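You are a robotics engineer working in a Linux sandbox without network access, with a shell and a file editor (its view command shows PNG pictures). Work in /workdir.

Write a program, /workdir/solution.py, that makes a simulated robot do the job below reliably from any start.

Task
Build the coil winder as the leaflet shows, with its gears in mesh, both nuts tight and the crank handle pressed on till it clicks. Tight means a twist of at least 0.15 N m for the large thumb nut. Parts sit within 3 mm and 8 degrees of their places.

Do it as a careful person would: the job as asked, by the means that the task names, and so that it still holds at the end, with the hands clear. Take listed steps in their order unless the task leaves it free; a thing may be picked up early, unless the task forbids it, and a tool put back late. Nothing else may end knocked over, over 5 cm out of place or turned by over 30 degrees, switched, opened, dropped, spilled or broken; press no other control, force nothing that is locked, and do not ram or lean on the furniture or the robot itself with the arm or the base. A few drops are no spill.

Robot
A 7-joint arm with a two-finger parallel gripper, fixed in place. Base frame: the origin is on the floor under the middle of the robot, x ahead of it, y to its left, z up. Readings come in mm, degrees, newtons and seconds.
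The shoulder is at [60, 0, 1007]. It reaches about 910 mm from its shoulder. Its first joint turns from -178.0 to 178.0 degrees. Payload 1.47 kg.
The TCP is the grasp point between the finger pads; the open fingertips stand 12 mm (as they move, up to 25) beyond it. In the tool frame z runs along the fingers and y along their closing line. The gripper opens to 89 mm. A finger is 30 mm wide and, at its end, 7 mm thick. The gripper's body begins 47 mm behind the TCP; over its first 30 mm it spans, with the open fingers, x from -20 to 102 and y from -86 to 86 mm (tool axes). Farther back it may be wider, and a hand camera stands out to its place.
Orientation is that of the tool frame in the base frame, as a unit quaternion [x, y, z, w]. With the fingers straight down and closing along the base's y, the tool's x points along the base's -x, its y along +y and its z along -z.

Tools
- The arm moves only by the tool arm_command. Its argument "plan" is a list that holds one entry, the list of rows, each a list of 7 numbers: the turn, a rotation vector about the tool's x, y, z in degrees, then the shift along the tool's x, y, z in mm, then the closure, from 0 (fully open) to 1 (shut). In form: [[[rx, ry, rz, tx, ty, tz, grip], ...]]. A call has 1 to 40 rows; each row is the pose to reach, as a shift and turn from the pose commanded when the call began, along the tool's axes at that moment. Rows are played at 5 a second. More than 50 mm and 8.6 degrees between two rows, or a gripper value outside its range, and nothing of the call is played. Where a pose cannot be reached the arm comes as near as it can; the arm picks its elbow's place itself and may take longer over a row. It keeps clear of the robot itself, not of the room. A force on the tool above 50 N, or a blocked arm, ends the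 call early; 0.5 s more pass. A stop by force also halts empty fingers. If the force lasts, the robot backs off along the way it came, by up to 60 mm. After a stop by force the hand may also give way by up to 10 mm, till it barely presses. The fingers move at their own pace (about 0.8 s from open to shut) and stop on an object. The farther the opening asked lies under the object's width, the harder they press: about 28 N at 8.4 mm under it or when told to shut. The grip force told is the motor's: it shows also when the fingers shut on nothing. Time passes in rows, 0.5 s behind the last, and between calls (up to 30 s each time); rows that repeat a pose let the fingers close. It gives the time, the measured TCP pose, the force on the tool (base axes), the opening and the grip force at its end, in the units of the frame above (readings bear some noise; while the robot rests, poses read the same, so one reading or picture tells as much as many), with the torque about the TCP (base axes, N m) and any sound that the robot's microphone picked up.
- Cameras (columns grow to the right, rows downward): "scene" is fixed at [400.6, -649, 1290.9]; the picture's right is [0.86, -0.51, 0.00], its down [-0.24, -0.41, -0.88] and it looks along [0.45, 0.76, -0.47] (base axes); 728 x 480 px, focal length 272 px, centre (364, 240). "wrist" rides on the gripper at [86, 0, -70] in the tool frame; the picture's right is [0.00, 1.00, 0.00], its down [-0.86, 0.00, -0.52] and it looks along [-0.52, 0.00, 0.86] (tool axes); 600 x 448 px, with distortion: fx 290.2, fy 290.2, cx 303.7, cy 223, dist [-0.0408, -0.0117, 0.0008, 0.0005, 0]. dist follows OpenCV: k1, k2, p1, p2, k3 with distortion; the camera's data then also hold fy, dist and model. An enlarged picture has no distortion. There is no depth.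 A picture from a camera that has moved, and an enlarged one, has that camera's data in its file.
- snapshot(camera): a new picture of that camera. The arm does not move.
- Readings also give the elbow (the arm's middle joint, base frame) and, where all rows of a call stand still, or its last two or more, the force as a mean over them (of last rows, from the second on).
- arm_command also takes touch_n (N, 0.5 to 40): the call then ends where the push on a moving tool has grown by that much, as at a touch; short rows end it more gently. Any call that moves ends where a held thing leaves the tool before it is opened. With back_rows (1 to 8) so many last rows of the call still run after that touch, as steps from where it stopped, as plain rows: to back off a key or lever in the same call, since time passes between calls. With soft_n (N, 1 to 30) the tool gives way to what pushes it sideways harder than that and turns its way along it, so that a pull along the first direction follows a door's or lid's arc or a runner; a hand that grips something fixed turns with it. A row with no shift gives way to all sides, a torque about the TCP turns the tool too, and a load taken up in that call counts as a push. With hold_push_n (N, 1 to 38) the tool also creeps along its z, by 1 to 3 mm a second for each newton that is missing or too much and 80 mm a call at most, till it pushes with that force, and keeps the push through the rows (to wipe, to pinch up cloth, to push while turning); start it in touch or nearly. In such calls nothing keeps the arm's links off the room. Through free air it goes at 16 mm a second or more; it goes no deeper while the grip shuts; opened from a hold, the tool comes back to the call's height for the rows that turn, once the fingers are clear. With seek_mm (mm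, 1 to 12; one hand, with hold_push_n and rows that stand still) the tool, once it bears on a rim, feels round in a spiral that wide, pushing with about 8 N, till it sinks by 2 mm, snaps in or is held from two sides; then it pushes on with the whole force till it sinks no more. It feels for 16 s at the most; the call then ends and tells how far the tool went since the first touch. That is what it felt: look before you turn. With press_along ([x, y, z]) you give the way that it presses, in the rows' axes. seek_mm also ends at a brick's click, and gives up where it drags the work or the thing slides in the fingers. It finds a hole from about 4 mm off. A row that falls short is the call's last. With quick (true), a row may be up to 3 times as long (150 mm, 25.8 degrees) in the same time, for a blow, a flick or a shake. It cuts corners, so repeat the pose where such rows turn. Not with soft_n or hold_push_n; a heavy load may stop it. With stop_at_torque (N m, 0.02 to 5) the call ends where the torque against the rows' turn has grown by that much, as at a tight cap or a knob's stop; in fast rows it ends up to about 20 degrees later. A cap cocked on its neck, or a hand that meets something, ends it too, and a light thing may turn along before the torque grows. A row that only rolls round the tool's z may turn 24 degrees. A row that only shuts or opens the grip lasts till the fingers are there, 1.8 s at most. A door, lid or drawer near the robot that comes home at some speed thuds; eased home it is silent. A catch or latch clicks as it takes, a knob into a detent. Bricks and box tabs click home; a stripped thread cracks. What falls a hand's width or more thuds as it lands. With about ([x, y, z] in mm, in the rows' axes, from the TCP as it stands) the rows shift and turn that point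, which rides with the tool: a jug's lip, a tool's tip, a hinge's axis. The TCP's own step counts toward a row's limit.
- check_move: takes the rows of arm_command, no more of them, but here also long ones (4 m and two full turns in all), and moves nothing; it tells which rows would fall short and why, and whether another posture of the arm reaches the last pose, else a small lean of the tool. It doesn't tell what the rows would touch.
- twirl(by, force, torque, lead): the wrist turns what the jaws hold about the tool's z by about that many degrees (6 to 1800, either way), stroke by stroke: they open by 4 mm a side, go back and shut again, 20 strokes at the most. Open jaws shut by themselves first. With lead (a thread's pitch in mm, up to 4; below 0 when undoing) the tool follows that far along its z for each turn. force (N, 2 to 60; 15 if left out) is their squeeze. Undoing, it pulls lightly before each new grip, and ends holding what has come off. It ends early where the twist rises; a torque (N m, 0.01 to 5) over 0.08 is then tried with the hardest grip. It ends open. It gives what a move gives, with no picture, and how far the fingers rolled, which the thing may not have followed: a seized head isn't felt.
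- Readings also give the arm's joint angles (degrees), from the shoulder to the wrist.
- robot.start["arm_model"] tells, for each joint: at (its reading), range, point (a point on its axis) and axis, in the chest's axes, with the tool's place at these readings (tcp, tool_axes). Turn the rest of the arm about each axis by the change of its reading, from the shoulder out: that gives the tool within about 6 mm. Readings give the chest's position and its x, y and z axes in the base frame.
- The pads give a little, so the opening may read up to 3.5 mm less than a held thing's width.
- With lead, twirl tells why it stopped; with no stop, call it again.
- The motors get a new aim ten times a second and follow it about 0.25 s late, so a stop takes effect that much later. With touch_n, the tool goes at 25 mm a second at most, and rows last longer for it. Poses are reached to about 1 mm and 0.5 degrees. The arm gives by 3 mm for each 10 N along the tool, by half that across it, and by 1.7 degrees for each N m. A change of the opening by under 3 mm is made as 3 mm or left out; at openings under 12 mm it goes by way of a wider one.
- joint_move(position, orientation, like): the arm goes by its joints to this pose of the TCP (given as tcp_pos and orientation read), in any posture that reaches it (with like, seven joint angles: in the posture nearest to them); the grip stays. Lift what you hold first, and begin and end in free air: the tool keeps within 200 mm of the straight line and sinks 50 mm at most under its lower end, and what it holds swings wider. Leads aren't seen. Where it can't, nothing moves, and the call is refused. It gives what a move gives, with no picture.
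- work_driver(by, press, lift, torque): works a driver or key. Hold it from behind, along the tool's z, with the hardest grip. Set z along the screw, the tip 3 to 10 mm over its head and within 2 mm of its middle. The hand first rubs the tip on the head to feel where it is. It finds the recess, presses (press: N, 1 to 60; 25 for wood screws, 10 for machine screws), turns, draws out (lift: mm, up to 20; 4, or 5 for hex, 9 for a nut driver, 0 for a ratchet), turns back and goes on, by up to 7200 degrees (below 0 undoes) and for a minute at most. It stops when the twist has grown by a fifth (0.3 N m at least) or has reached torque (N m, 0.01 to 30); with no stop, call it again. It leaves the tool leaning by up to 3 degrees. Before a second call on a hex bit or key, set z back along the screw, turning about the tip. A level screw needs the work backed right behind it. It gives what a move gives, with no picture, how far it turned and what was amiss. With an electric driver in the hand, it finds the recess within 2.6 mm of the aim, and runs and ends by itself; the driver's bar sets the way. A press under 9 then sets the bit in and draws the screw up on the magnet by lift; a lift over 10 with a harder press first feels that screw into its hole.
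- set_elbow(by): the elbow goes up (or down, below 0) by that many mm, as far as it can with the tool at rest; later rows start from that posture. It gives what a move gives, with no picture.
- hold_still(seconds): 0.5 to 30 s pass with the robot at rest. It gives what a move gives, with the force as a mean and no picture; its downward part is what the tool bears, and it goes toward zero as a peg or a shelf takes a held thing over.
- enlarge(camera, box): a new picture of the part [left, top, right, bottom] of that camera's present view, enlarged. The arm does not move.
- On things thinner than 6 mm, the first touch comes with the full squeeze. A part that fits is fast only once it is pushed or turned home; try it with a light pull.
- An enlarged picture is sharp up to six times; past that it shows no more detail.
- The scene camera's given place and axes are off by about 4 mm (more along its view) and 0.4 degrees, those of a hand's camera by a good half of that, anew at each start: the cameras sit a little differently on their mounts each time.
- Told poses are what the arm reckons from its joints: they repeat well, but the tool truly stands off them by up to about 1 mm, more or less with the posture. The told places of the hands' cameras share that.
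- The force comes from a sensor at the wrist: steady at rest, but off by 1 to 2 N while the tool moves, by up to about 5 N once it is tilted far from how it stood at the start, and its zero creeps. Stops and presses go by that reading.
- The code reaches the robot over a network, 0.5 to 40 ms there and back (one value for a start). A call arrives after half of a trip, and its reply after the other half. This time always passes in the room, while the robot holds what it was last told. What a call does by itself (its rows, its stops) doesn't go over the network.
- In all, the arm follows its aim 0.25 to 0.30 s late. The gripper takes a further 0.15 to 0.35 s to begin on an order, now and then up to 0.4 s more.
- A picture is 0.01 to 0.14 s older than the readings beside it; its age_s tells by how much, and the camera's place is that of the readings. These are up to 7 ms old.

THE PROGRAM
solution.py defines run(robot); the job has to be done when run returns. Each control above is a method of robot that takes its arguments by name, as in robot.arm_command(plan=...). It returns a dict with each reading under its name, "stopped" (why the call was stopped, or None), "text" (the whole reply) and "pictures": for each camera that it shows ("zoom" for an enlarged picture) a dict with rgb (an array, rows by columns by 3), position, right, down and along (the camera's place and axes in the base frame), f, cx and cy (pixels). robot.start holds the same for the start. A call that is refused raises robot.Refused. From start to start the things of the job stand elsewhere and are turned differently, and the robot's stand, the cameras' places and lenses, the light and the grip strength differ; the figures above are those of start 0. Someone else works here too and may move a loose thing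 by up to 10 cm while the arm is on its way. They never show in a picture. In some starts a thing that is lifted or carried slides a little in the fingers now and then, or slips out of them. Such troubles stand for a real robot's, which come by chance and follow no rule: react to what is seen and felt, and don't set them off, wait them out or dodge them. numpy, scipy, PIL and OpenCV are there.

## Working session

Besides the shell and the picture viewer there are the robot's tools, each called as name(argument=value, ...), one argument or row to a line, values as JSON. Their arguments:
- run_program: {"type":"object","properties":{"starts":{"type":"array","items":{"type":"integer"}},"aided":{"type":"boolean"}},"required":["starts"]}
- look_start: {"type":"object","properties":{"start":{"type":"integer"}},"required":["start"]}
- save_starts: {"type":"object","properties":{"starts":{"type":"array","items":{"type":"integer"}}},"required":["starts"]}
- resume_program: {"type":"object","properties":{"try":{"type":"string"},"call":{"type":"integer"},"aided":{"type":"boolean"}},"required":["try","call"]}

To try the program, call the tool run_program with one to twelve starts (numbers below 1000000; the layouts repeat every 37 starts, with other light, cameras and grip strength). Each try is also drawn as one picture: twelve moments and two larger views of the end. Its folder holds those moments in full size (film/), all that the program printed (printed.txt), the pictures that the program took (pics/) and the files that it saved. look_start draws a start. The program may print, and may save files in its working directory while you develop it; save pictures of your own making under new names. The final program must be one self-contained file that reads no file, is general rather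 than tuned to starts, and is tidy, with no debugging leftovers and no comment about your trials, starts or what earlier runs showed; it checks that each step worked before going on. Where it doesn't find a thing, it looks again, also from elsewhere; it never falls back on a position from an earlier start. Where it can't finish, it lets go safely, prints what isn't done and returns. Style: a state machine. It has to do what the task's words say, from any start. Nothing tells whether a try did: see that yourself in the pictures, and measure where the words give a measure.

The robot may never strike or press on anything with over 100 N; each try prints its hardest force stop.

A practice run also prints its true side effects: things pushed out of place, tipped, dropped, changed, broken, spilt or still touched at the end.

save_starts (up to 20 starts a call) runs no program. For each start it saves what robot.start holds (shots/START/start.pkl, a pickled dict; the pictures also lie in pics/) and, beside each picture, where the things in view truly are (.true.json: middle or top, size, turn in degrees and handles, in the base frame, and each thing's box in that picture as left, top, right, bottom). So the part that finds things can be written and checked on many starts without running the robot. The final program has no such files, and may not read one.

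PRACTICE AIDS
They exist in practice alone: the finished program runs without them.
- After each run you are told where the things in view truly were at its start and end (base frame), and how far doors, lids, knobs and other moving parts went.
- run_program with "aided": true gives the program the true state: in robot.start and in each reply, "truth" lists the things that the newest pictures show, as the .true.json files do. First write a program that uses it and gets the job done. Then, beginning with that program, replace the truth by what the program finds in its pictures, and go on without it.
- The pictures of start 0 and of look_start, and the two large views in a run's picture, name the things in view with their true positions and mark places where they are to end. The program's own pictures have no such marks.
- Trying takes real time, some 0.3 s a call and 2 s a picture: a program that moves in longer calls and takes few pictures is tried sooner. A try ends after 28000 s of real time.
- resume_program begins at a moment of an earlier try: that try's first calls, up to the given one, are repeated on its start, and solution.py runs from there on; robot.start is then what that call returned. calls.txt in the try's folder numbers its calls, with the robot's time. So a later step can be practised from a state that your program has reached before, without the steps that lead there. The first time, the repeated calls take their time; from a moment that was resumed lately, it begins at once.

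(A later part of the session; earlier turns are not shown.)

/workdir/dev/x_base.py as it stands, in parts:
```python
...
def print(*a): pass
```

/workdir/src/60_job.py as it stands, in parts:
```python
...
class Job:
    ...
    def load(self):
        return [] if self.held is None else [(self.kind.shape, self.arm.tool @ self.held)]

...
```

View /tmp/m1.png

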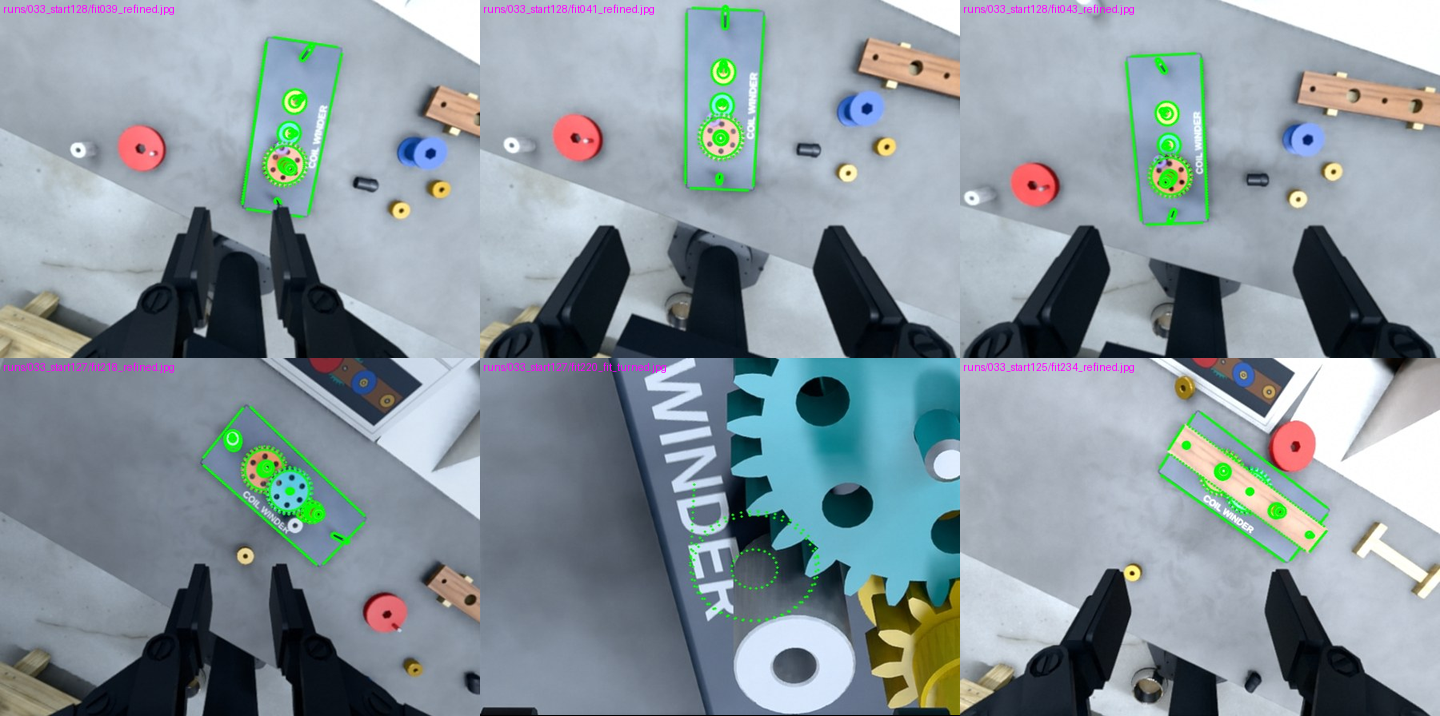

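```bash
cd /workdir && cat src/00_head.py src/10_geometry.py src/20_shapes.py src/25_parts.py
```

```text
"""Builds the coil winder of the leaflet."""
import functools
import itertools
import math

import cv2
import numpy as np
from scipy.optimize import least_squares
from scipy.spatial.distance import cdist
from scipy.spatial.transform import Rotation
# ---------------------------------------------------------------- poses (4 x 4, mm)

UP = np.array([0.0, 0.0, 1.0])


def pose(rotation=None, position=(0.0, 0.0, 0.0)):
    T = np.eye(4)
    if rotation is not None:
        T[:3, :3] = rotation
    T[:3, 3] = position
    return T


def turn(axis, degrees):
    """Rotation matrix about 'x', 'y' or 'z'."""
    c, s = math.cos(math.radians(degrees)), math.sin(math.radians(degrees))
    return np.array({'x': [[1, 0, 0], [0, c, -s], [0, s, c]],
                     'y': [[c, 0, s], [0, 1, 0], [-s, 0, c]],
                     'z': [[c, -s, 0], [s, c, 0], [0, 0, 1]]}[axis], float)


def upright(position, yaw=0.0):
    return pose(turn('z', yaw), position)


def inverse(T):
    return pose(T[:3, :3].T, -T[:3, :3].T @ T[:3, 3])


def apply(T, points):
    return np.asarray(points, float) @ T[:3, :3].T + T[:3, 3]


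def shifted(T, offset):
    """T moved by an offset in the base frame."""
    return pose(T[:3, :3], T[:3, 3] + offset)


def rotation_of(vector):
    return cv2.Rodrigues(np.asarray(vector, float))[0]


def swung(T, axis, degrees, centre):
    """T turned about the axis through centre."""
    R = rotation_of(math.radians(degrees) * axis)
    return pose(R @ T[:3, :3], centre + R @ (T[:3, 3] - centre))


def spun(T, degrees, centre):
    return swung(T, UP, degrees, centre)


def vector_of(rotation):
    return Rotation.from_matrix(rotation).as_rotvec()


def nudged(T, step):
    """T shifted by step[:3] and turned about its origin by step[3:] (radians, base axes)."""
    return pose(rotation_of(step[3:]) @ T[:3, :3], T[:3, 3] + step[:3])


def difference(A, B):
    """The step that nudges B onto A."""
    return np.r_[A[:3, 3] - B[:3, 3], vector_of(A[:3, :3] @ B[:3, :3].T)]


def heading(vector):
    return math.degrees(math.atan2(vector[1], vector[0]))


def direction(degrees):
    return turn('z', degrees)[:, 0]


def yaw_of(T):
    return heading(T[:3, 0])


def tilt_of(T):
    return math.degrees(math.acos(np.clip(T[2, 2], -1.0, 1.0)))


def wrap(degrees, period=360.0):
    return (degrees + period / 2) % period - period / 2


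def apart(a, b):
    """Horizontal distance between two points."""
    return math.hypot(a[0] - b[0], a[1] - b[1])


def toppled(yaw, tilt):
    """The rotation of a thing whose top has fallen by tilt towards yaw."""
    return turn('z', yaw) @ turn('y', tilt)


def hand_rotation(yaw, lean=0.0):
    """Fingers down with the camera towards `yaw`; `lean` swings the fingertips to the camera's side."""
    return turn('z', yaw) @ turn('x', 180) @ turn('y', lean)
# ---------------------------------------------------------------- shapes


class Shape:
    """A rigid thing as the camera sees it: sharp edges, round walls and the solids that hide them."""

    def __init__(self):
        self.points = np.zeros((0, 3))
        self.tangents = np.zeros((0, 3))
        self.walls = []
        self.cylinders = []
        self.boxes = []

    def _add(self, points, tangents):
        self.points = np.r_[self.points, points]
        self.tangents = np.r_[self.tangents, tangents]
        return self

    def ring(self, radius, z, count=40, x=0.0, y=0.0):
        a = np.arange(count) * 2 * np.pi / count
        return self._add(np.c_[x + radius * np.cos(a), y + radius * np.sin(a), np.full(count, z)],
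                         np.c_[-np.sin(a), np.cos(a), np.zeros(count)])

    def line(self, start, end, count, margin=0.15):
        start, end = np.array(start, float), np.array(end, float)
        along = np.linspace(margin, 1 - margin, count)[:, None] if count > 1 else np.array([[0.5]])
        tangent = (end - start) / np.linalg.norm(end - start)
        return self._add(start + along * (end - start), np.tile(tangent, (count, 1)))

    def hexagon(self, across_flats, z, down_to=None):
        """A hexagon with a corner on the x axis, and its upright edges as far as down_to."""
        corners = [direction(60 * k) * across_flats / math.sqrt(3) for k in range(7)]
        for a, b in zip(corners, corners[1:]):
            self.line(a + z * UP, b + z * UP, 8)
            if down_to is not None:
                self.line(a + z * UP, a + down_to * UP, 5)
        return self

    def rectangle(self, half_x, half_y, z, count=50):
        for side in (-1, 1):
            self.line((-half_x, side * half_y, z), (half_x, side * half_y, z), count, 0.03)
            self.line((side * half_x, -half_y, z), (side * half_x, half_y, z), count * 2 // 5, 0.08)
        return self

    def teeth(self, count, first, z, flank):
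        """The flanks of a gear with a tooth at the angle `first`; flank lists (radius, half thickness)."""
        for k, side in itertools.product(range(count), (-1, 1)):
            corners = [turn('z', first + 360 * k / count) @ (r, side * half, z) for r, half in flank]
            for a, b in zip(corners, corners[1:]):
                self.line(a, b, 1)
        return self

    def cylinder(self, radius, z0, z1, x=0.0, y=0.0, outline=True):
        self.cylinders.append((x, y, radius, z0, z1))
        if outline:
            self.walls.append((x, y, radius, z0, z1))
        return self

    def box(self, low, high):
        self.boxes.append((np.array(low, float), np.array(high, float)))
        return self

    def include(self, other, offset):
        """Adds another shape, shifted by offset."""
        def moved(x, y, radius, z0, z1):
            return x + offset[0], y + offset[1], radius, z0 + offset[2], z1 + offset[2]

        self.walls += [moved(*wall) for wall in other.walls]
        self.cylinders += [moved(*cylinder) for cylinder in other.cylinders]
        self.boxes += [(low + offset, high + offset) for low, high in other.boxes]
        return self._add(other.points + offset, other.tangents)

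    def edges(self, eye):
        """Edge points and their tangents, with the outlines of the round walls as seen from eye."""
        points, tangents = [self.points], [self.tangents]
        for x, y, radius, z0, z1 in self.walls:
            distance = math.hypot(eye[0] - x, eye[1] - y)
            if distance < 1.5 * radius:
                continue
            z = np.linspace(z0 + 0.5, z1 - 0.5, 14 if z1 - z0 > 5.5 else 3)
            for side in (-1, 1):
                a = math.atan2(eye[1] - y, eye[0] - x) + side * math.acos(radius / distance)
                rim = [x + radius * math.cos(a), y + radius * math.sin(a)]
                points.append(np.c_[np.tile(rim, (len(z), 1)), z])
                tangents.append(np.tile(UP, (len(z), 1)))
        return np.concatenate(points), np.concatenate(tangents)

    def hides(self, points, eye, grow):
        """Which points the solids, grown by `grow`, hide from eye (all in the shape's frame)."""
        ray = eye - points
        ray[np.abs(ray) < 1e-9] = 1e-9
        hidden = np.zeros(len(points), bool)
        for x, y, radius, z0, z1 in self.cylinders:
            a, b = (z0 - grow - points[:, 2]) / ray[:, 2], (z1 + grow - points[:, 2]) / ray[:, 2]
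            near, far = np.maximum(np.minimum(a, b), 0), np.minimum(np.maximum(a, b), 1)
            offset, flat = points[:, :2] - (x, y), ray[:, :2]
            closest = np.clip(-(offset * flat).sum(1) / (flat * flat).sum(1), near, far)
            miss = np.linalg.norm(offset + closest[:, None] * flat, axis=1)
            hidden |= (near < far) & (miss < radius + grow)
        for low, high in self.boxes:
            a, b = (low - grow - points) / ray, (high + grow - points) / ray
            hidden |= np.maximum(np.minimum(a, b).max(1), 0) < np.minimum(np.maximum(a, b).min(1), 1)
        return hidden

    def clearances(self, points):
        """For each solid, carried down to the ground, how far the points are outside it."""
        def outside(beside, above):
            return np.hypot(np.maximum(beside, 0), np.maximum(above, 0)) + np.minimum(np.maximum(beside, above), 0)

        x, y, z = np.moveaxis(points, -1, 0)
        for centre_x, centre_y, radius, _, top in self.cylinders:
            yield outside(np.hypot(x - centre_x, y - centre_y) - radius, z - top)
        for low, high in self.boxes:
            yield outside(np.maximum(np.maximum(low[0] - x, x - high[0]), np.maximum(low[1] - y, y - high[1])),
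                          z - high[2])
# ---------------------------------------------------------------- the kit (mm; origins at the middle of the foot)

BENCH_Z = 730.0
BENCH_DEPTH = 345.0  # from the leaflets' feet to the front edge
LEAFLET_TOP = 1000.0
AXLE = 38.43  # from one gear pin to the next
STUD = 88.1  # from the middle of the base to a stud
SPOTS = {'orange': -AXLE, 'teal': 0.0, 'yellow': AXLE}  # the coloured spot about each pin
CRANK = 20.0  # from the middle of the wheel to its pin
BIG_FLANK = ((23.6, 1.66), (25.0, 1.66), (26.5, 1.22), (28.0, 0.6))
SMALL_FLANK = ((10.2, 1.6), (11.0, 1.7), (12.3, 1.45), (13.6, 0.6))


def base_shape():
    shape = Shape().box((-106, -45, 0), (106, 45, 12))
    for x in SPOTS.values():
        shape.ring(14.2, 12, 48, x).ring(6.9, 13, 24, x).cylinder(3, 13, 45, x)
        shape.ring(3, 44.8, 16, x).ring(2, 45.8, 16, x)
    for x in (-STUD, STUD):
        shape.ring(3, 12, 16, x).cylinder(3, 12, 44, x).cylinder(2.6, 44, 50.5, x, outline=False)
        shape.ring(2, 50.7, 24, x)
    return shape


def gear_shape(teeth, z, keyed):
    """A gear's upper face, with a tooth (big gears) or a gap (small ones) on the x axis.

    Without keyed, only what looks the same however it is turned.
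    """
    flank, root = (BIG_FLANK, 23.5) if teeth == 26 else (SMALL_FLANK, 9.5)
    shape = Shape().cylinder(flank[-1][0], z - 10, z, outline=False)
    if not keyed:
        return shape.ring(root, z, 60).ring(flank[-1][0] - 0.6, z, 30)
    if teeth == 26:
        for k in range(6):
            shape.ring(3.5, z, 14, *(16 * direction(60 * k)[:2]))
    return shape.teeth(teeth, 0 if teeth == 26 else 15, z, flank)


def shaft_gear_shape(teeth, shoulder, keyed=True):
    top = shoulder + 12
    shape = gear_shape(teeth, 10, keyed).cylinder(8, 10, shoulder - 0.5).cylinder(6, shoulder, top, outline=False)
    shape.ring(8, 10).ring(8, shoulder - 0.6).ring(3.08, top, 32)
    return shape.hexagon(12.08, top, shoulder) if keyed else shape.ring(6.4, top, 24)


def double_gear_shape(keyed=True):
    return gear_shape(26, 22, keyed).ring(3.08, 22, 32).cylinder(13.7, 0, 12, outline=False)


def riser_shape():
    shape = Shape().cylinder(8, 0.4, 11.6).cylinder(7.6, 0, 12, outline=False).ring(8, 11.55).ring(8, 0.2)
    return shape.ring(7.6, 12).ring(3.55, 12, 24).ring(3.55, 0, 24)


def pillar_shape():
    shape = Shape().cylinder(9, 0.4, 25.6).cylinder(8.6, 0, 26, outline=False).ring(9, 25.6, 48).ring(9, 0.4)
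    return shape.ring(8.6, 26, 48).ring(3.2, 26, 24).ring(3.2, 0, 24)


def nut_shape():
    shape = Shape().ring(10.9, 13, 48).ring(3.6, 13, 24).ring(11.45, 12.5).ring(11.45, 3.4).ring(10.9, 3)
    return shape.ring(3.6, 0, 24).ring(8, 0).cylinder(11.45, 3.4, 12.6).cylinder(8.4, 0, 13, outline=False)


def plate_shape():
    shape = Shape().box((-102, -18, 0), (102, 18, 6)).rectangle(102, 18, 6).ring(3.55, 6, 24)
    for side in (-1, 1):
        shape.ring(8.55, 6, 40, side * AXLE).ring(3.55, 6, 24, side * STUD)
    return shape


def crank_pin_shape():
    return Shape().ring(2, 26, 20, CRANK).ring(3, 12, 16, CRANK).cylinder(3, 12, 25, CRANK)


def wheel_shape(keyed=True):
    shape = Shape().ring(28, 12, 60).ring(29, 11, 60).ring(29, 0.3, 60).cylinder(29, 0, 11)
    shape.cylinder(28, 11, 12, outline=False)
    if not keyed:
        return shape.ring(6.6, 12, 24)
    return shape.hexagon(12.45, 12).include(crank_pin_shape(), np.zeros(3))


def bobbin_shape(keyed=True):
    shape = Shape().cylinder(12, 3, 29).ring(12, 3)
    for z in (0, 29):
        shape.ring(19, z, 48).ring(19, z + 3, 48).cylinder(19, z, z + 3)
    return shape.hexagon(12.45, 32) if keyed else shape.ring(6.6, 32, 24).ring(6.6, 0, 24)


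def handle_shape():
    shape = Shape().cylinder(8, 0.3, 16).cylinder(9, 18, 23.8).cylinder(7.8, 16, 18, outline=False)
    shape.cylinder(7.6, 0, 1, outline=False).cylinder(5.9, 23.8, 26.9, outline=False)
    return shape.ring(3.6, 0, 24).ring(7.6, 0, 24).ring(8, 0.3).ring(8, 16).ring(9, 23.8).ring(6, 26.9)


class Kind:
    """A sort of part.

    The fingers take it across `width`, with their tips `floor` above its foot. From above it makes
    a patch of this `colour` and `area`. It looks the same after a turn by `period` (0 if round).
    Fallen over, it comes to rest at one of `tilts`; with `two_ended` it may go on either way up.
    """

    def __init__(self, name, build, radius, height, width, floor, colour, area, period=0, tilts=(), two_ended=False):
        self.name, self.radius, self.height, self.width, self.floor = name, radius, height, width, floor
        self.colour, self.area, self.period, self.tilts, self.two_ended = colour, area, period, tilts, two_ended
        self.shape = build()
        self.rough = build(keyed=False) if period and name != 'plate' else self.shape
        self.plain = two_ended or not period
        self.good = 0.35 if colour == 'black' else 0.5
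        if name == 'plate':
            self.hull = np.array(list(itertools.product((-102, 102), (-18, 18), (0, height))), float)
            self.spots = [((x, 0, height), 36) for x in (-63, 63)]
        else:
            self.hull = np.array([r * direction(a) + z * UP for _, _, r, *ends in self.rough.cylinders
                                  for z in ends for a in np.arange(0, 360, 22.5)])
            self.spots = [((0, 0, height / 2), math.hypot(radius, height / 2) + 3)]

    def middle(self, T):
        return apply(T, (0, 0, self.height / 2))

    def lowest(self, T):
        return apply(T, self.hull)[:, 2].min()

    def resting(self, place, rotation):
        """The pose with this rotation in which it touches the level of place, with its middle over that."""
        x, y, _ = rotation[:, 2] * self.height / 2
        return pose(rotation, place - np.array([x, y, self.lowest(pose(rotation))]))

    def spun_like(self, T, like):
        """The pose T; for a round part, spun about its axis to be turned most like the pose like."""
        return T if self.period else T @ upright((0, 0, 0), yaw_of(inverse(T) @ like))

    def reversed(self, T):
        """The pose T with the ends swapped."""
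        return T @ pose(turn('x', 180), (0, 0, self.height))


ORANGE = Kind('orange gear', functools.partial(shaft_gear_shape, 26, 32.5), 28, 44.5, 16, 15, 'orange', 2650, 180,
              tilts=(122, 90))
TEAL = Kind('teal gear', double_gear_shape, 28, 22, 55.7, 11.5, 'teal', 2650, 180, tilts=(180, 90, 40))
YELLOW = Kind('yellow gear', functools.partial(shaft_gear_shape, 12, 20.5), 13.7, 32.5, 16, 12, 'yellow', 800, 60,
              tilts=(108,))
RISER = Kind('riser', riser_shape, 8, 12, 16, 2, 'purple', 270, tilts=(90,), two_ended=True)
PILLAR = Kind('pillar', pillar_shape, 9, 26, 18, 8, 'white', 290, tilts=(90,), two_ended=True)
PLATE = Kind('plate', plate_shape, 104, 6, 36, -1, 'orange', 7700, 180, two_ended=True)
NUT = Kind('nut', nut_shape, 11.5, 13, 23, 3, 'yellow', 530, tilts=(180, 90))
WHEEL = Kind('wheel', wheel_shape, 29, 26, 58, 2, 'red', 2950, 360, tilts=(164, 90))
BOBBIN = Kind('bobbin', bobbin_shape, 19, 32, 38, 2, 'blue', 1400, 60, tilts=(90,), two_ended=True)
HANDLE = Kind('handle', handle_shape, 9, 27, 18, 7, 'black', 370, tilts=(180, 88))
BASE = base_shape()


class Step:
    """A part and its place: x along the base, the height of its seat and of the tip that it goes over.

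    mate is the step whose part it has to be turned to suit.
    """

    def __init__(self, name, kind, x, seat, tip, mate=None):
        self.name, self.kind, self.x, self.seat, self.tip, self.mate = name, kind, x, seat, tip, mate


CRANK_GEAR = Step('the orange gear on its pin', ORANGE, -AXLE, 13, 45.8)
DOUBLE_GEAR = Step('the teal gear on the middle pin', TEAL, 0, 13, 45.8, CRANK_GEAR)
SPINDLE_GEAR = Step('the yellow gear on the riser', YELLOW, AXLE, 25, 45.8, DOUBLE_GEAR)
HAND_WHEEL = Step('the wheel on the orange gear', WHEEL, -AXLE, 45.5, 57.5, CRANK_GEAR)
STEPS = [
    CRANK_GEAR,
    Step('the riser on the yellow pin', RISER, AXLE, 13, 45.8),
    DOUBLE_GEAR,
    SPINDLE_GEAR,
    Step('the pillar at the orange end', PILLAR, -STUD, 12, 50.7),
    Step('the pillar at the yellow end', PILLAR, STUD, 12, 50.7),
    Step('the top plate', PLATE, 0, 38, 57.5),
    Step('the nut at the orange end', NUT, -STUD, 44, 50.7),
    Step('the nut at the yellow end', NUT, STUD, 44, 50.7),
    HAND_WHEEL,
    Step('the bobbin on the yellow gear', BOBBIN, AXLE, 45.5, 57.5, SPINDLE_GEAR),
    Step('the handle on the wheel', HANDLE, -AXLE, 57.5, 71.5, HAND_WHEEL),
]

# ---------------------------------------------------------------- the hand

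FULL_OPENING = 88.8
PLAY, SNUG_PLAY = 14, 7  # how much wider than a part the fingers open to take it, and where room is short


def tip_reach(opening):
    """How far the fingertips stand beyond the TCP."""
    return 24.9 - 54 + math.sqrt(54 ** 2 - (opening / 2 - 10) ** 2)


@functools.lru_cache(maxsize=None)
def finger_shape(opening):
    shape, tip, half = Shape(), tip_reach(opening), opening / 2
    for width, thickness, start, end in ((15, 7, 0, 20), (15, 14, 20, 40), (18, 30, 40, 56), (20, 46, 56, 100)):
        shape.box((-width, half, tip - end), (width, half + thickness, tip - start))
        shape.box((-width, -half - thickness, tip - end), (width, -half, tip - start))
    return shape.box((-35, -70, -110), (35, 70, -50))


@functools.lru_cache(maxsize=None)
def hand_points(opening):
    """Points on the hand's surface, and the room to leave about each."""
    tip, half = tip_reach(max(opening - 9, 0)), opening / 2
    fingers, body = [], []
    for side in (-1, 1):
        for back, thickness, width in ((0, 7, 15), (10, 7, 15), (20, 9, 15), (30, 14, 15), (42, 24, 18), (56, 38, 20)):
            fingers += itertools.product(np.linspace(-width, width, 5), (side * half, side * (half + thickness)),
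                                         [tip - back])
        body += itertools.product((-20, 20), (0, side * (half + 42)), (-47, -77))
        body += itertools.product((40, 70, 102), (0, side * 25, side * 50), (-47, -100))
    body += [48 * direction(a) - back * UP for a in range(0, 360, 45) for back in (100, 115, 130, 150, 200, 250, 300)]
    return np.array(fingers + body, float), np.r_[np.zeros(len(fingers)), np.full(len(body), 7.0)]
```

```bash
cd /workdir && cat src/30_vision.py src/37_fitting.py; cat dev/x_dev.py
```

```text
# ---------------------------------------------------------------- measuring in pictures

MOUNT = pose(turn('y', -31.12) @ turn('z', 90), (85.7, 0.0, -70.8))  # the wrist camera in the tool frame
FINE = (1.5, 1.0, 0.6, 0.4, 0.3, 0.3)  # how far edges are sought, round by round, for a pose that is nearly known


def told_pose(picture):
    axes = Rotation.from_matrix(np.c_[picture['right'], picture['down'], picture['along']])
    return pose(axes.as_matrix(), picture['position'])


class View:
    """One picture of the wrist camera without distortion, and where it was taken."""

    def __init__(self, picture, correction, opening):
        self.f, self.cx, self.cy = picture['f'], picture['cx'] - 0.5, picture['cy'] - 0.5
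        self.rgb = picture['rgb']
        if picture.get('dist') is not None:
            matrix = np.array([[self.f, 0, self.cx], [0, picture['fy'], self.cy], [0, 0, 1]])
            self.rgb = cv2.undistort(self.rgb, matrix, np.array(picture['dist'], float))
        self.height, self.width = self.rgb.shape[:2]
        self.told = told_pose(picture)
        self.tool = self.told @ inverse(MOUNT)
        self.camera = self.told @ correction
        self.opening = opening
        self._smooth = {}

    @property
    def eye(self):
        return self.camera[:3, 3]

    def smooth(self, sigma):
        if sigma not in self._smooth:
            self._smooth[sigma] = cv2.GaussianBlur(self.rgb.astype(np.float32), (0, 0), sigma)
        return self._smooth[sigma]

    def project(self, points):
        local = apply(inverse(self.camera), points)
        return local[..., :2] / np.maximum(local[..., 2:], 1e-3) * self.f + (self.cx, self.cy)

    def inside(self, pixels, border=3):
        return ((pixels >= border) & (pixels < (self.width - 1 - border, self.height - 1 - border))).all(-1)

    def on_level(self, pixels, z):
        """Where the rays through these pixels meet the height z."""
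        pixels = np.asarray(pixels, float)
        rays = np.concatenate([(pixels - (self.cx, self.cy)) / self.f, np.ones(pixels.shape[:-1] + (1,))], -1)
        rays = rays @ self.camera[:3, :3].T
        return self.eye + rays * ((z - self.eye[2]) / np.minimum(rays[..., 2:], -1e-3))

    def pixels_per_mm(self, point):
        return self.f / max(apply(inverse(self.camera), point)[2], 1.0)

    def sample(self, pixels, sigma):
        """Colours at pixels, an array of shape (a, b, 2)."""
        return cv2.remap(self.smooth(sigma), pixels.astype(np.float32), None, cv2.INTER_LINEAR,
                         borderMode=cv2.BORDER_REPLICATE)

    def unhidden(self, points, others):
        """Which points are hidden neither by the fingers nor by others, a list of (shape, pose)."""
        free = np.ones(len(points), bool)
        for shape, T in [(finger_shape(self.opening), self.tool)] + list(others):
            back = inverse(T)
            free &= ~shape.hides(apply(back, points), apply(back, self.eye), 0.7)
        return free

    def edges(self, shape, T, others):
        """The shape's visible edge points and tangents, in its own frame."""
        eye = apply(inverse(T), self.eye)
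        points, tangents = shape.edges(eye)
        world = apply(T, points)
        seen = self.inside(self.project(world)) & ~shape.hides(points, eye, -0.12)
        seen &= self.unhidden(world, others)
        return points[seen], tangents[seen]

    def normals(self, world, tangents):
        """Pixels of edge points, and the directions across the edges there."""
        pixels = self.project(world)
        along = self.project(world + 0.05 * tangents) - pixels
        along /= np.linalg.norm(along, axis=-1, keepdims=True) + 1e-12
        return pixels, np.stack([-along[..., 1], along[..., 0]], -1)


def contrast(before, after):
    """Size of a colour step, counted for more in the dark."""
    level = (before + after).mean(-1) / 2
    return np.linalg.norm(after - before, axis=-1) / np.sqrt((level + 25) / 150)


def find_edges(view, pixels, normals, reach):
    """For each point the offset along its normal to the most likely edge, and that edge's contrast."""
    step = max(0.5, reach / 14)
    offsets = np.arange(-round(reach / step) - 2, round(reach / step) + 3) * step
    line = pixels[:, None] + offsets[None, :, None] * normals[:, None]
    sideways = np.c_[normals[:, 1], -normals[:, 0]][:, None] * 1.2
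    sigma = 0.7 if step < 0.9 else 1.3
    colours = sum(view.sample(line + k * sideways, sigma) for k in (-1, 0, 1)) / 3
    slope = np.linalg.norm(colours[:, 2:] - colours[:, :-2], axis=-1)
    strength = contrast(colours[:, :-2], colours[:, 2:]) / (2 * min(step, 1.0))
    peak = (slope[:, 1:-1] >= slope[:, :-2]) & (slope[:, 1:-1] > slope[:, 2:])
    merit = peak * np.minimum(strength[:, 1:-1], 22.0) * np.exp(-(offsets[2:-2] / reach) ** 2)
    rows, best = np.arange(len(pixels)), merit.argmax(1)
    a, b, c = (slope[rows, best + k] for k in range(3))
    fine = np.clip((a - c) / (2 * np.minimum(a - 2 * b + c, -1e-6)), -0.5, 0.5)
    return offsets[best + 2] + fine * step, strength[rows, best + 1] * peak[rows, best]


def edge_weight(strength):
    return np.clip((strength - 3.0) / 12.0, 0.0, 1.0)


class Fit:
    """A shape's pose as measured; quality is the share of its visible edges found in place."""

    def __init__(self, T, quality=0.0, matches=()):
        self.T, self.quality, self.matches = T, quality, matches


def refine(views, shape, T, sigma, others=(), reaches=(2.5, 1.5, 0.9, 0.5, 0.3, 0.3)):
    """Pulls the shape's edges onto those of the views.

    sigma is how far the pose may be from T (mm along x, y, z, then degrees about them);
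    reaches is how far edges are sought in each round (mm).
    """
    prior, stiffness = T, 1 / np.r_[sigma[:3], np.radians(sigma[3:])] ** 2
    for reach in reaches:
        matches = []
        for view in views:
            points, tangents = view.edges(shape, T, others)
            if len(points) >= 8:
                pixels, normals = view.normals(apply(T, points), tangents @ T[:3, :3].T)
                span = max(2.0, reach * view.pixels_per_mm(T[:3, 3]))
                offset, strength = find_edges(view, pixels, normals, span)
                matches.append((view, points, pixels + offset[:, None] * normals, normals, strength, span))
        if not matches:
            return Fit(prior)
        for _ in range(4):
            normal_matrix, pull = np.diag(stiffness), stiffness * difference(prior, T)
            for view, points, found, normals, strength, span in matches:
                world = apply(T, points)
                local = apply(inverse(view.camera), world)
                error = ((found - view.project(world)) * normals).sum(1)
                slope = np.c_[normals, -(normals * local[:, :2]).sum(1) / local[:, 2]]
                slope = (slope * view.f / local[:, 2:]) @ view.camera[:3, :3].T
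                jacobian = np.c_[slope, np.cross(world - T[:3, 3], slope)]
                scale = 0.3 * span
                weight = edge_weight(strength) / (1 + (error / scale) ** 2) ** 2 / (scale ** 2 + 1.0)
                normal_matrix += jacobian.T @ (jacobian * weight[:, None])
                pull += jacobian.T @ (weight * error)
            T = nudged(T, np.linalg.solve(normal_matrix, pull))
    hits, shares = [], []
    for view, points, found, normals, strength, span in matches:
        pixels = view.project(apply(T, points))
        hits.append((np.abs(((found - pixels) * normals).sum(1)) < 0.5 * span) & (strength > 5.0))
        crowding = np.maximum(1 - cdist(pixels, pixels) / (1.5 * view.pixels_per_mm(T[:3, 3])), 0).sum(1)
        shares.append(1 / crowding)
    return Fit(T, float(np.average(np.concatenate(hits), weights=np.concatenate(shares))), matches)
# ---------------------------------------------------------------- fitting the kit's shapes


def edge_scores(view, shape, T, steps, others, blur):
    """How well the shape's edges lie on those of the view, for T nudged by each of steps."""
    points, tangents = view.edges(shape, T, others)
    if len(points) < 12:
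        return np.zeros(len(steps))
    every = max(1, len(points) // 150)
    arms, tangents = points[::every] @ T[:3, :3].T, tangents[::every] @ T[:3, :3].T
    turns = Rotation.from_rotvec(steps[:, 3:]).as_matrix().transpose(0, 2, 1)
    pixels, normals = view.normals(arms @ turns + (T[:3, 3] + steps[:, :3])[:, None], tangents @ turns)
    span = max(1.0, round(2 * blur * view.pixels_per_mm(T[:3, 3])) / 2)
    before, after = (view.sample(pixels + s * span * normals, 0.6 * span) for s in (-1, 1))
    return (np.sqrt(np.minimum(contrast(before, after), 70.0) / 70.0) * view.inside(pixels)).mean(1)


def likeliest(views, shape, starts, others, blur, *sweeps):
    """Yields distinct poses on a grid about any of starts, the best first.

    A sweep is a step (6 numbers) and its multiples to try.
    """
    steps, favour = np.zeros((1, 6)), np.ones(1)
    for step, multiples in sweeps:
        steps = (steps[:, None] + np.outer(multiples, step)[None]).reshape(-1, 6)
        favour = np.outer(favour, 1 - 0.02 * np.abs(multiples) / multiples.max()).ravel()
    batches = np.array_split(steps, 1 + len(steps) // 2000)
    scores = favour * [np.concatenate([sum(edge_scores(view, shape, T, batch, others, blur) for view in views)
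                                       for batch in batches]) for T in starts]
    while True:
        start, step = np.unravel_index(scores.argmax(), scores.shape)
        yield nudged(starts[start], steps[step])
        scores[:, np.linalg.norm(steps[:, :3] - steps[step, :3], axis=1) < 2.5] = 0


def search(*arguments):
    return next(likeliest(*arguments))


def slide(axis, reach, step):
    return np.r_[axis, 0, 0, 0], np.arange(-round(reach / step), round(reach / step) + 1) * step


def swing(axis, reach, step):
    return np.r_[0, 0, 0, np.radians(axis)], np.arange(-round(reach / step), round(reach / step) + 1) * step


def slides(reach, step):
    return slide((1, 0, 0), reach, step), slide((0, 1, 0), reach, step)


def fit_turned(views, kind, T, sigma, others):
    """Measures a part that is nearly at T but for a turn about its axis."""
    if kind.rough is kind.shape:
        return refine(views, kind.shape, T, sigma, others, FINE)
    starts = [T @ upright((0, 0, 0), yaw) for yaw in range(0, kind.period, 30)]
    sweeps = (*slides(1.2, 0.6), swing(T[:3, 2], 15, 1.5))
    if kind is WHEEL:
        starts = [search(views, crank_pin_shape(), starts, others, 0.6, *sweeps)]
        starts[0][:3, 3] = T[:3, 3]
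    groups = [[start] for start in starts] if kind.period == 60 else [starts]
    fits = [refine(views, kind.shape, search(views, kind.shape, group, others, 0.5, *sweeps), sigma, others, FINE[1:])
            for group in groups]
    return max(fits, key=lambda fit: fit.quality)


def fit_base(view, T):
    T = search([view], BASE, [T], (), 1.0, *slides(12, 1.0), swing(UP, 10, 1.25))
    return refine([view], BASE, T, (3, 3, 3, 0.3, 0.3, 3))


def fit_standing(views, kind, T, others, reach, doubt):
    """Measures an upright part within reach of T, however it is turned; doubt is that in its height."""
    T = search(views, kind.rough, [T], others, 0.7, *slides(reach, min(reach / 4, 0.8)))
    return fit_turned(views, kind, T, (2, 2, doubt, 0.01, 0.01, 4 if kind.period else 0.01), others)


def fit_on_pin(views, kind, seats, depth, others):
    """Measures a part that is on one of the seats, most likely the first, or stuck up to depth above it."""
    raised = [shifted(seat, depth / 2 * UP) for seat in seats]
    sweeps = *slides(1.5, 0.75), slide(UP, depth / 2 + 1, 0.8)
    starts = seats[:1] + [search(views, shape, raised, others, 0.7, *sweeps) for shape in {kind.shape, kind.rough}]
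    fits = [fit_turned(views, kind, T, (1, 1, 1.5, 0.01, 0.01, 4 if kind.period else 0.01), others) for T in starts]
    return max(fits, key=lambda fit: fit.quality)


def fit_plate(view, blob, others):
    """Measures the plate, on its rest, on the bench or aslant between the two."""
    starts = [upright(blob.centre + z * UP, blob.angle) @ pose(turn('y', slant))
              for z, slant in ((12, 0), (0, 0), (8, 4.5), (8, -4.5))]
    sweeps = *slides(20, 1.5), swing(UP, 6, 1.0)
    fits = [refine([view], PLATE.shape, search([view], PLATE.shape, [T], others, 1.5, *sweeps), (3, 3, 3, 1, 1, 5),
                   others) for T in starts]
    return max(fits, key=lambda fit: fit.quality)


def fit_fallen(view, kind, place, tilt, others):
    """Measures by its edges a plain part that rests at this tilt near place."""
    starts = [kind.resting(place, toppled(yaw, tilt)) for yaw in (range(0, 360, 12) if tilt < 180 else [0])]
    starts = list(itertools.islice(likeliest([view], kind.rough, starts, others, 0.8, *slides(10, 1.0)), 3))
    if tilt < 180 and not kind.two_ended:
        starts += [kind.reversed(T) for T in starts]
    sigma = (3, 3, 0.7, 3, 3, 8) if tilt < 180 else (3, 3, 1, 0.01, 0.01, 0.01)
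    fits = [refine([view], kind.rough, T, sigma, others, (2.0, 1.5, 1.0, 0.6, 0.4, 0.3, 0.3)) for T in starts]
    return max(fits, key=lambda fit: fit.quality)


def fit_outlines(views, blobs, kind):
    """Measures a part, however it lies, by its patches in views from several sides."""
    bearings = np.array([direction(angle)[:2] for angle in range(0, 360, 15)]).T
    extents = [(view.project(blob.outline) @ bearings).max(0) + 0.5 for view, blob in zip(views, blobs)]
    rays = [blob.outline.mean(0) - view.eye for view, blob in zip(views, blobs)]
    across = [np.eye(3) - np.outer(ray, ray) / (ray @ ray) for ray in rays]
    middle = np.linalg.solve(sum(across), sum(A @ view.eye for A, view in zip(across, views)))

    def unpack(x):
        return pose(toppled(*x[3:]), middle + x[:3]) @ pose(None, -kind.height / 2 * UP)

    def misses(x, tilt):
        hull = apply(unpack(x), kind.hull)
        errors = [((view.project(hull) @ bearings).max(0) - extent) / view.pixels_per_mm(middle)
                  for view, extent in zip(views, extents)]
        return np.concatenate(errors + [[hull[:, 2].min() - BENCH_Z, (x[4] - tilt) / 4]])

    best = min((least_squares(misses, [0, 0, 0, yaw, tilt], args=(tilt,), loss='cauchy', max_nfev=25)
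                for tilt in (0, *kind.tilts) for yaw in range(0, 360, 60)), key=lambda result: result.cost)
    return Fit(unpack(best.x), float(np.mean(np.abs(best.fun) < 1.0)))


def fit_held(views, kind, T):
    """Measures a part that was last known at T between the fingers, where it may have slid or turned."""
    spin = 5 if kind.period else 0.01
    fit = refine(views, kind.shape, T, (0.7, 0.7, 0.7, 2, 2, spin), (), FINE)
    if fit.quality > kind.good + 0.2:
        return fit
    across, sigma, middle = views[0].tool[:3, 1], (3, 3, 3, 5, 5, spin), apply(T, (0, 0, kind.height / 2))
    sweeps = slide(np.cross(UP, across), 12, 0.7), slide(UP, 12, 0.7)
    fits = [fit]
    for angle in (0, -7, 7, -14, 14):
        start = swung(T, across, angle, middle)
        fits.append(refine(views, kind.shape, search(views, kind.shape, [start], (), 0.7, *sweeps), sigma))
    if kind.rough is not kind.shape:
        fits.append(fit_turned(views, kind, search(views, kind.rough, [T], (), 0.7, *sweeps), sigma, ()))
    best = max(fits, key=lambda f: f.quality)
    return best if best.quality > fit.quality + 0.08 else fit


def fit_assembly(view, shape, T, others, reach, turn_reach):
    """Measures the base with all that is on it, within reach (mm) and turn_reach (degrees) of T."""
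    def refined(start, doubt):
        return refine([view], shape, start, (2, 2, 0.01, 0.01, 0.01, doubt), others, (2.0, 1.5, 1.2, 1.2))

    unmoved = refined(T, 0.2)
    if reach > 20:
        T = search([view], shape, [T], others, 3.5, *slides(reach, 4.0), swing(UP, turn_reach, 2.5))
        reach, turn_reach = 5, 3
    moved = refined(search([view], shape, [T], others, 1.0, *slides(reach, 1.0), swing(UP, turn_reach, 0.5)), 1.0)
    return moved if moved.quality > unmoved.quality + 0.05 else unmoved


def calibrate(views, T):
    """The camera's true seat on the hand, and the base's pose, from views of the base at several yaws."""
    sigma = np.r_[2.5, 2.5, 2.5, np.radians([0.3] * 3), 20, 20, 0.2, np.radians([0.05, 0.05, 10])]

    def unpack(x):
        correction = nudged(np.eye(4), x[:6] * sigma[:6])
        for view in views:
            view.camera = view.told @ correction
        return correction, nudged(T, x[6:] * sigma[6:])

    def residuals(x):
        base = unpack(x)[1]
        errors = [x]
        for view, points, found, normals, strength, span in matches:
            error = ((found - view.project(apply(base, points))) * normals).sum(1) / (0.6 * span)
            errors.append(np.sqrt(edge_weight(strength) / (1 + error ** 2)) * error)
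        return np.concatenate(errors)

    fits = [fit_base(view, T) for view in views]
    matches = [match for fit in fits for match in fit.matches]
    correction, base = unpack(least_squares(residuals, np.zeros(12)).x)
    return correction, refine(views, BASE, base, (1, 1, 0.2, 0.05, 0.05, 1), (), (0.5, 0.3))
import pickle, base64, os, time, traceback
from PIL import Image
np.set_printoptions(precision=2, suppress=True, linewidth=200)
class Counted:
    def __init__(s, robot): s._r = robot; s.n = 0; s.start = robot.start; s.Refused = robot.Refused; s.t = 0
    def __getattr__(s, name):
        f = getattr(s._r, name)
        def g(**k):
            s.n += 1; r = f(**k); s.t = r.get('time_s', s.t); s.last = r; watch(r, s.n)
            if name not in ('snapshot', 'enlarge'): LOG.write(f"  #{s.n} {name.replace('arm_command', '')} {({a: b for a, b in k.items() if a not in ('plan', 'press_along', 'position', 'orientation', 'like')})} rows={len(k['plan'][0]) if 'plan' in k else ''} t={r.get('time_s')} p={r.get('tcp_pos')} F={r.get('force')} M={r.get('wrist_torque')} w={r.get('gripper_width')} q={[round(a) for a in r.get('joint angles', [])]} {(r.get('stopped') or '')[:90]}\n")
            if name not in ('arm_command', 'snapshot', 'enlarge') or r.get('stopped') or any(w in r.get('text', '') for w in ('heard',)): LOG.write(f'    TEXT [{r.get("heard")}] ' + ' | '.join(l for l in r['text'].split('\n') if not l.startswith(('time_s', 'tcp_pos', 'orient', 'force', 'wrist_t', 'gripper_w', 'joint', 'elbow', 'chest', 'stopped in'))) + '\n')
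            return r
        return g
FITS = {}; LOG = None; JOB = None; SEEN = [0]
def say(*a):
    LOG.write(' '.join(str(x) for x in a) + '\n'); LOG.flush()
_refine = refine
def refine(views, shape, T, sigma, others=(), reaches=(2.5, 1.5, 0.9, 0.5, 0.3, 0.3)):
    fit = _refine(views, shape, T, sigma, others, reaches)
    import sys
    SEEN[0] += 1; who = sys._getframe(1).f_code.co_name
    d = difference(fit.T, T); d[3:] *= 57.3
    say(f' fit{SEEN[0]:03d} {who} q={fit.quality:.2f} n={sum(len(m[1]) for m in fit.matches)} d={d} at={fit.T[:3, 3]} yaw={yaw_of(fit.T):.1f} tilt={tilt_of(fit.T):.1f}')
    FITS[SEEN[0]] = dict(who=who, T=fit.T, prior=T, q=fit.quality, sigma=sigma, step=STEPS.index(JOB.step) if JOB.step else None, views=[dict(f=v.f, cx=v.cx, told=v.told, camera=v.camera, opening=v.opening) for v in views])
    ims = []
    for v in views:
        im = v.rgb.copy(); p, t = v.edges(shape, fit.T, others)
        for u in v.project(apply(fit.T, p)): cv2.circle(im, tuple(np.round(u * 16).astype(int)), 16, (0, 255, 0), -1, cv2.LINE_AA, 4)
        ims.append(im)
    h = max(i.shape[0] for i in ims)
    Image.fromarray(np.concatenate([np.pad(i, ((0, h - i.shape[0]), (0, 0), (0, 0))) for i in ims], 1)).save(f'fit{SEEN[0]:03d}_{who}.jpg', quality=88)
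    return fit
KINDS = [ORANGE, TEAL, YELLOW, RISER, PILLAR, PLATE, NUT, WHEEL, BOBBIN, HANDLE]
def pack(o):
    if isinstance(o, Step): return ('@step', STEPS.index(o))
    if isinstance(o, Kind): return ('@kind', KINDS.index(o))
    if isinstance(o, View): return None
    if isinstance(o, np.ndarray): return ('@np', o.tolist())
    if isinstance(o, np.generic): return o.item()
    if isinstance(o, dict): return ('@dict', [(pack(k), pack(v)) for k, v in o.items()])
    if isinstance(o, (list, tuple, set)): return ('@' + type(o).__name__, [pack(x) for x in o])
    if type(o).__name__ in ('Room', 'Wall', 'Blob', 'Grasp'): return ('@obj', type(o).__name__, pack(o.__dict__))
    return o
def unpack(o):
    if not isinstance(o, tuple): return o
    k = o[0]
    if k == '@step': return STEPS[o[1]]
    if k == '@kind': return KINDS[o[1]]
    if k == '@np': return np.array(o[1])
    if k == '@dict': return {unpack(a): unpack(b) for a, b in o[1]}
    if k == '@obj':
        x = globals()[o[1]].__new__(globals()[o[1]]); x.__dict__.update(unpack(o[2])); return x
    return {'@list': list, '@tuple': tuple, '@set': set}[k](unpack(x) for x in o[1])
RESUME = None; STOP = None
def begin(robot):
    global LOG, JOB
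    LOG = open('log.txt', 'w'); r = Counted(robot); job = JOB = Job(r); state = job.survey
    if RESUME:
        s = pickle.loads(base64.b64decode(RESUME))
        job.__dict__.update(unpack(s['job'])); job.arm.correction = unpack(s['correction']); job.arm.grip = s['grip']; r.n = s['n']
        state = getattr(job, s['state'])
    return r, job, state
STATES = {}
TRUE = {}
def watch(rep, n):
    for x in rep.get('truth') or []:
        if not any(w in x['name'] for w in ('winder base', 'crank gear', 'double gear', 'spindle gear', 'purple riser', 'walnut', 'white pillar', 'red hand', 'blue bobbin', 'large thumb', 'crank handle')): continue
        L = TRUE.setdefault(x['name'], []); k = (np.array(x['centre']), x['tilt'])
        if not any(np.linalg.norm(k[0] - a) < 3 and abs(k[1] - b) < 4 for a, b in L):
            L.append(k)
            if 'tcp_pos' in rep and (np.linalg.norm(k[0] - rep['tcp_pos']) > 45 or rep['gripper_force'] < 3):
                if n > 20: LOG.write(f"  TRUTH {x['name']} {x['centre']} yaw {x['yaw']} tilt {x['tilt']}\n")
def mark(r, job, state):
    say(f'== call {r.n} t={r.t} {state.__name__} {job.step.name if job.step else ""}')
    STATES[r.n] = dict(job=pack({k: v for k, v in job.__dict__.items() if k not in ('arm', 'robot')}), correction=pack(job.arm.correction), grip=job.arm.grip, n=r.n, state=state.__name__)
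def finish():
    pickle.dump(STATES, open('states.pkl', 'wb')); pickle.dump(FITS, open('fits.pkl', 'wb')); LOG.close()
def run(robot):
    r, job, state = begin(robot)
    try:
        while state and not (STOP and STOP(job, state)):
            mark(r, job, state); state = job.advance(state) if hasattr(job, 'advance') else state()
    except Exception as e:
        say(traceback.format_exc()); print('EXC', repr(e), 'call', r.n, job.step.name if job.step else '')
    finish()
```

```bash
cd /workdir && cp -r src keep/src_033 && grep -l Traceback runs/0[23]*/log.txt | tail -5; grep -il crack runs/0[23]*/log.txt | wc -l; python3 - <<'P'
import pickle,glob,numpy as np
print({tuple(np.round(pickle.load(open(f,'rb'))['chest position'])) for f in glob.glob('shots/*/start.pkl')})
P
cat dev/ed.py; awk 'length>120{print FILENAME": "FNR": "length}' src/*.py; python3 -c "import numpy; print(numpy.__version__, numpy.linalg.LinAlgError.__mro__)"; python3 -m pyflakes --version; python3 -m pycodestyle --version; grep -h '^twists' runs/03[0-2]*/log.txt | python3 -c "
import sys,re,numpy as np
v=[[float(x) for x in re.findall(r'-?[\d.]+',l)] for l in sys.stdin]
m=np.array([max(x) for x in v]); print(len(v), np.sort(m[m>0.1]).round(2))"
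```

```text
runs/027_start41/log.txt
runs/027_start43/log.txt
runs/027_start45/log.txt
runs/027_start47/log.txt
runs/027_start49/log.txt
0
{(np.float64(0.0), np.float64(-0.0), np.float64(1007.0))}
def sub(f, a, b, n=1):
    s=open(f).read(); assert s.count(a)>=1, (f,a); s=s.replace(a,b,n); open(f,'w').write(s)
def cut(f, a, b, new):
    s=open(f).read(); i=s.index(a); j=s.index(b,i) if b else len(s); open(f,'w').write(s[:i]+new+s[j:])
src/35_finding.py: 137: 121
src/45_grasps.py: 166: 121
src/45_grasps.py: 184: 122
2.3.5 (<class 'numpy.linalg.LinAlgError'>, <class 'ValueError'>, <class 'Exception'>, <class 'BaseException'>, <class 'object'>)
969 [0.11 0.24 0.24 0.24 0.24 0.24 0.24 0.24 0.24 0.24 0.24 0.24 0.24 0.25
 0.25 0.25 0.25 0.25 0.25 0.25 0.25 0.25 0.25 0.25 0.25 0.25 0.26 0.26
 0.26 0.26 0.26 0.26 0.26 0.27 0.27 0.27 0.27 0.27 0.27 0.27 0.27 0.27
 0.27 0.27 0.27 0.28 0.28 0.28 0.28 0.28 0.28 0.28 0.28 0.28 0.28 0.28
 0.28 0.29 0.3  0.3  0.3  0.3  0.3  0.3  0.3  0.3  0.3  0.3  0.31 0.32
 0.32]
python3.13: No module named pyflakes
python3.13: No module named pycodestyle
```

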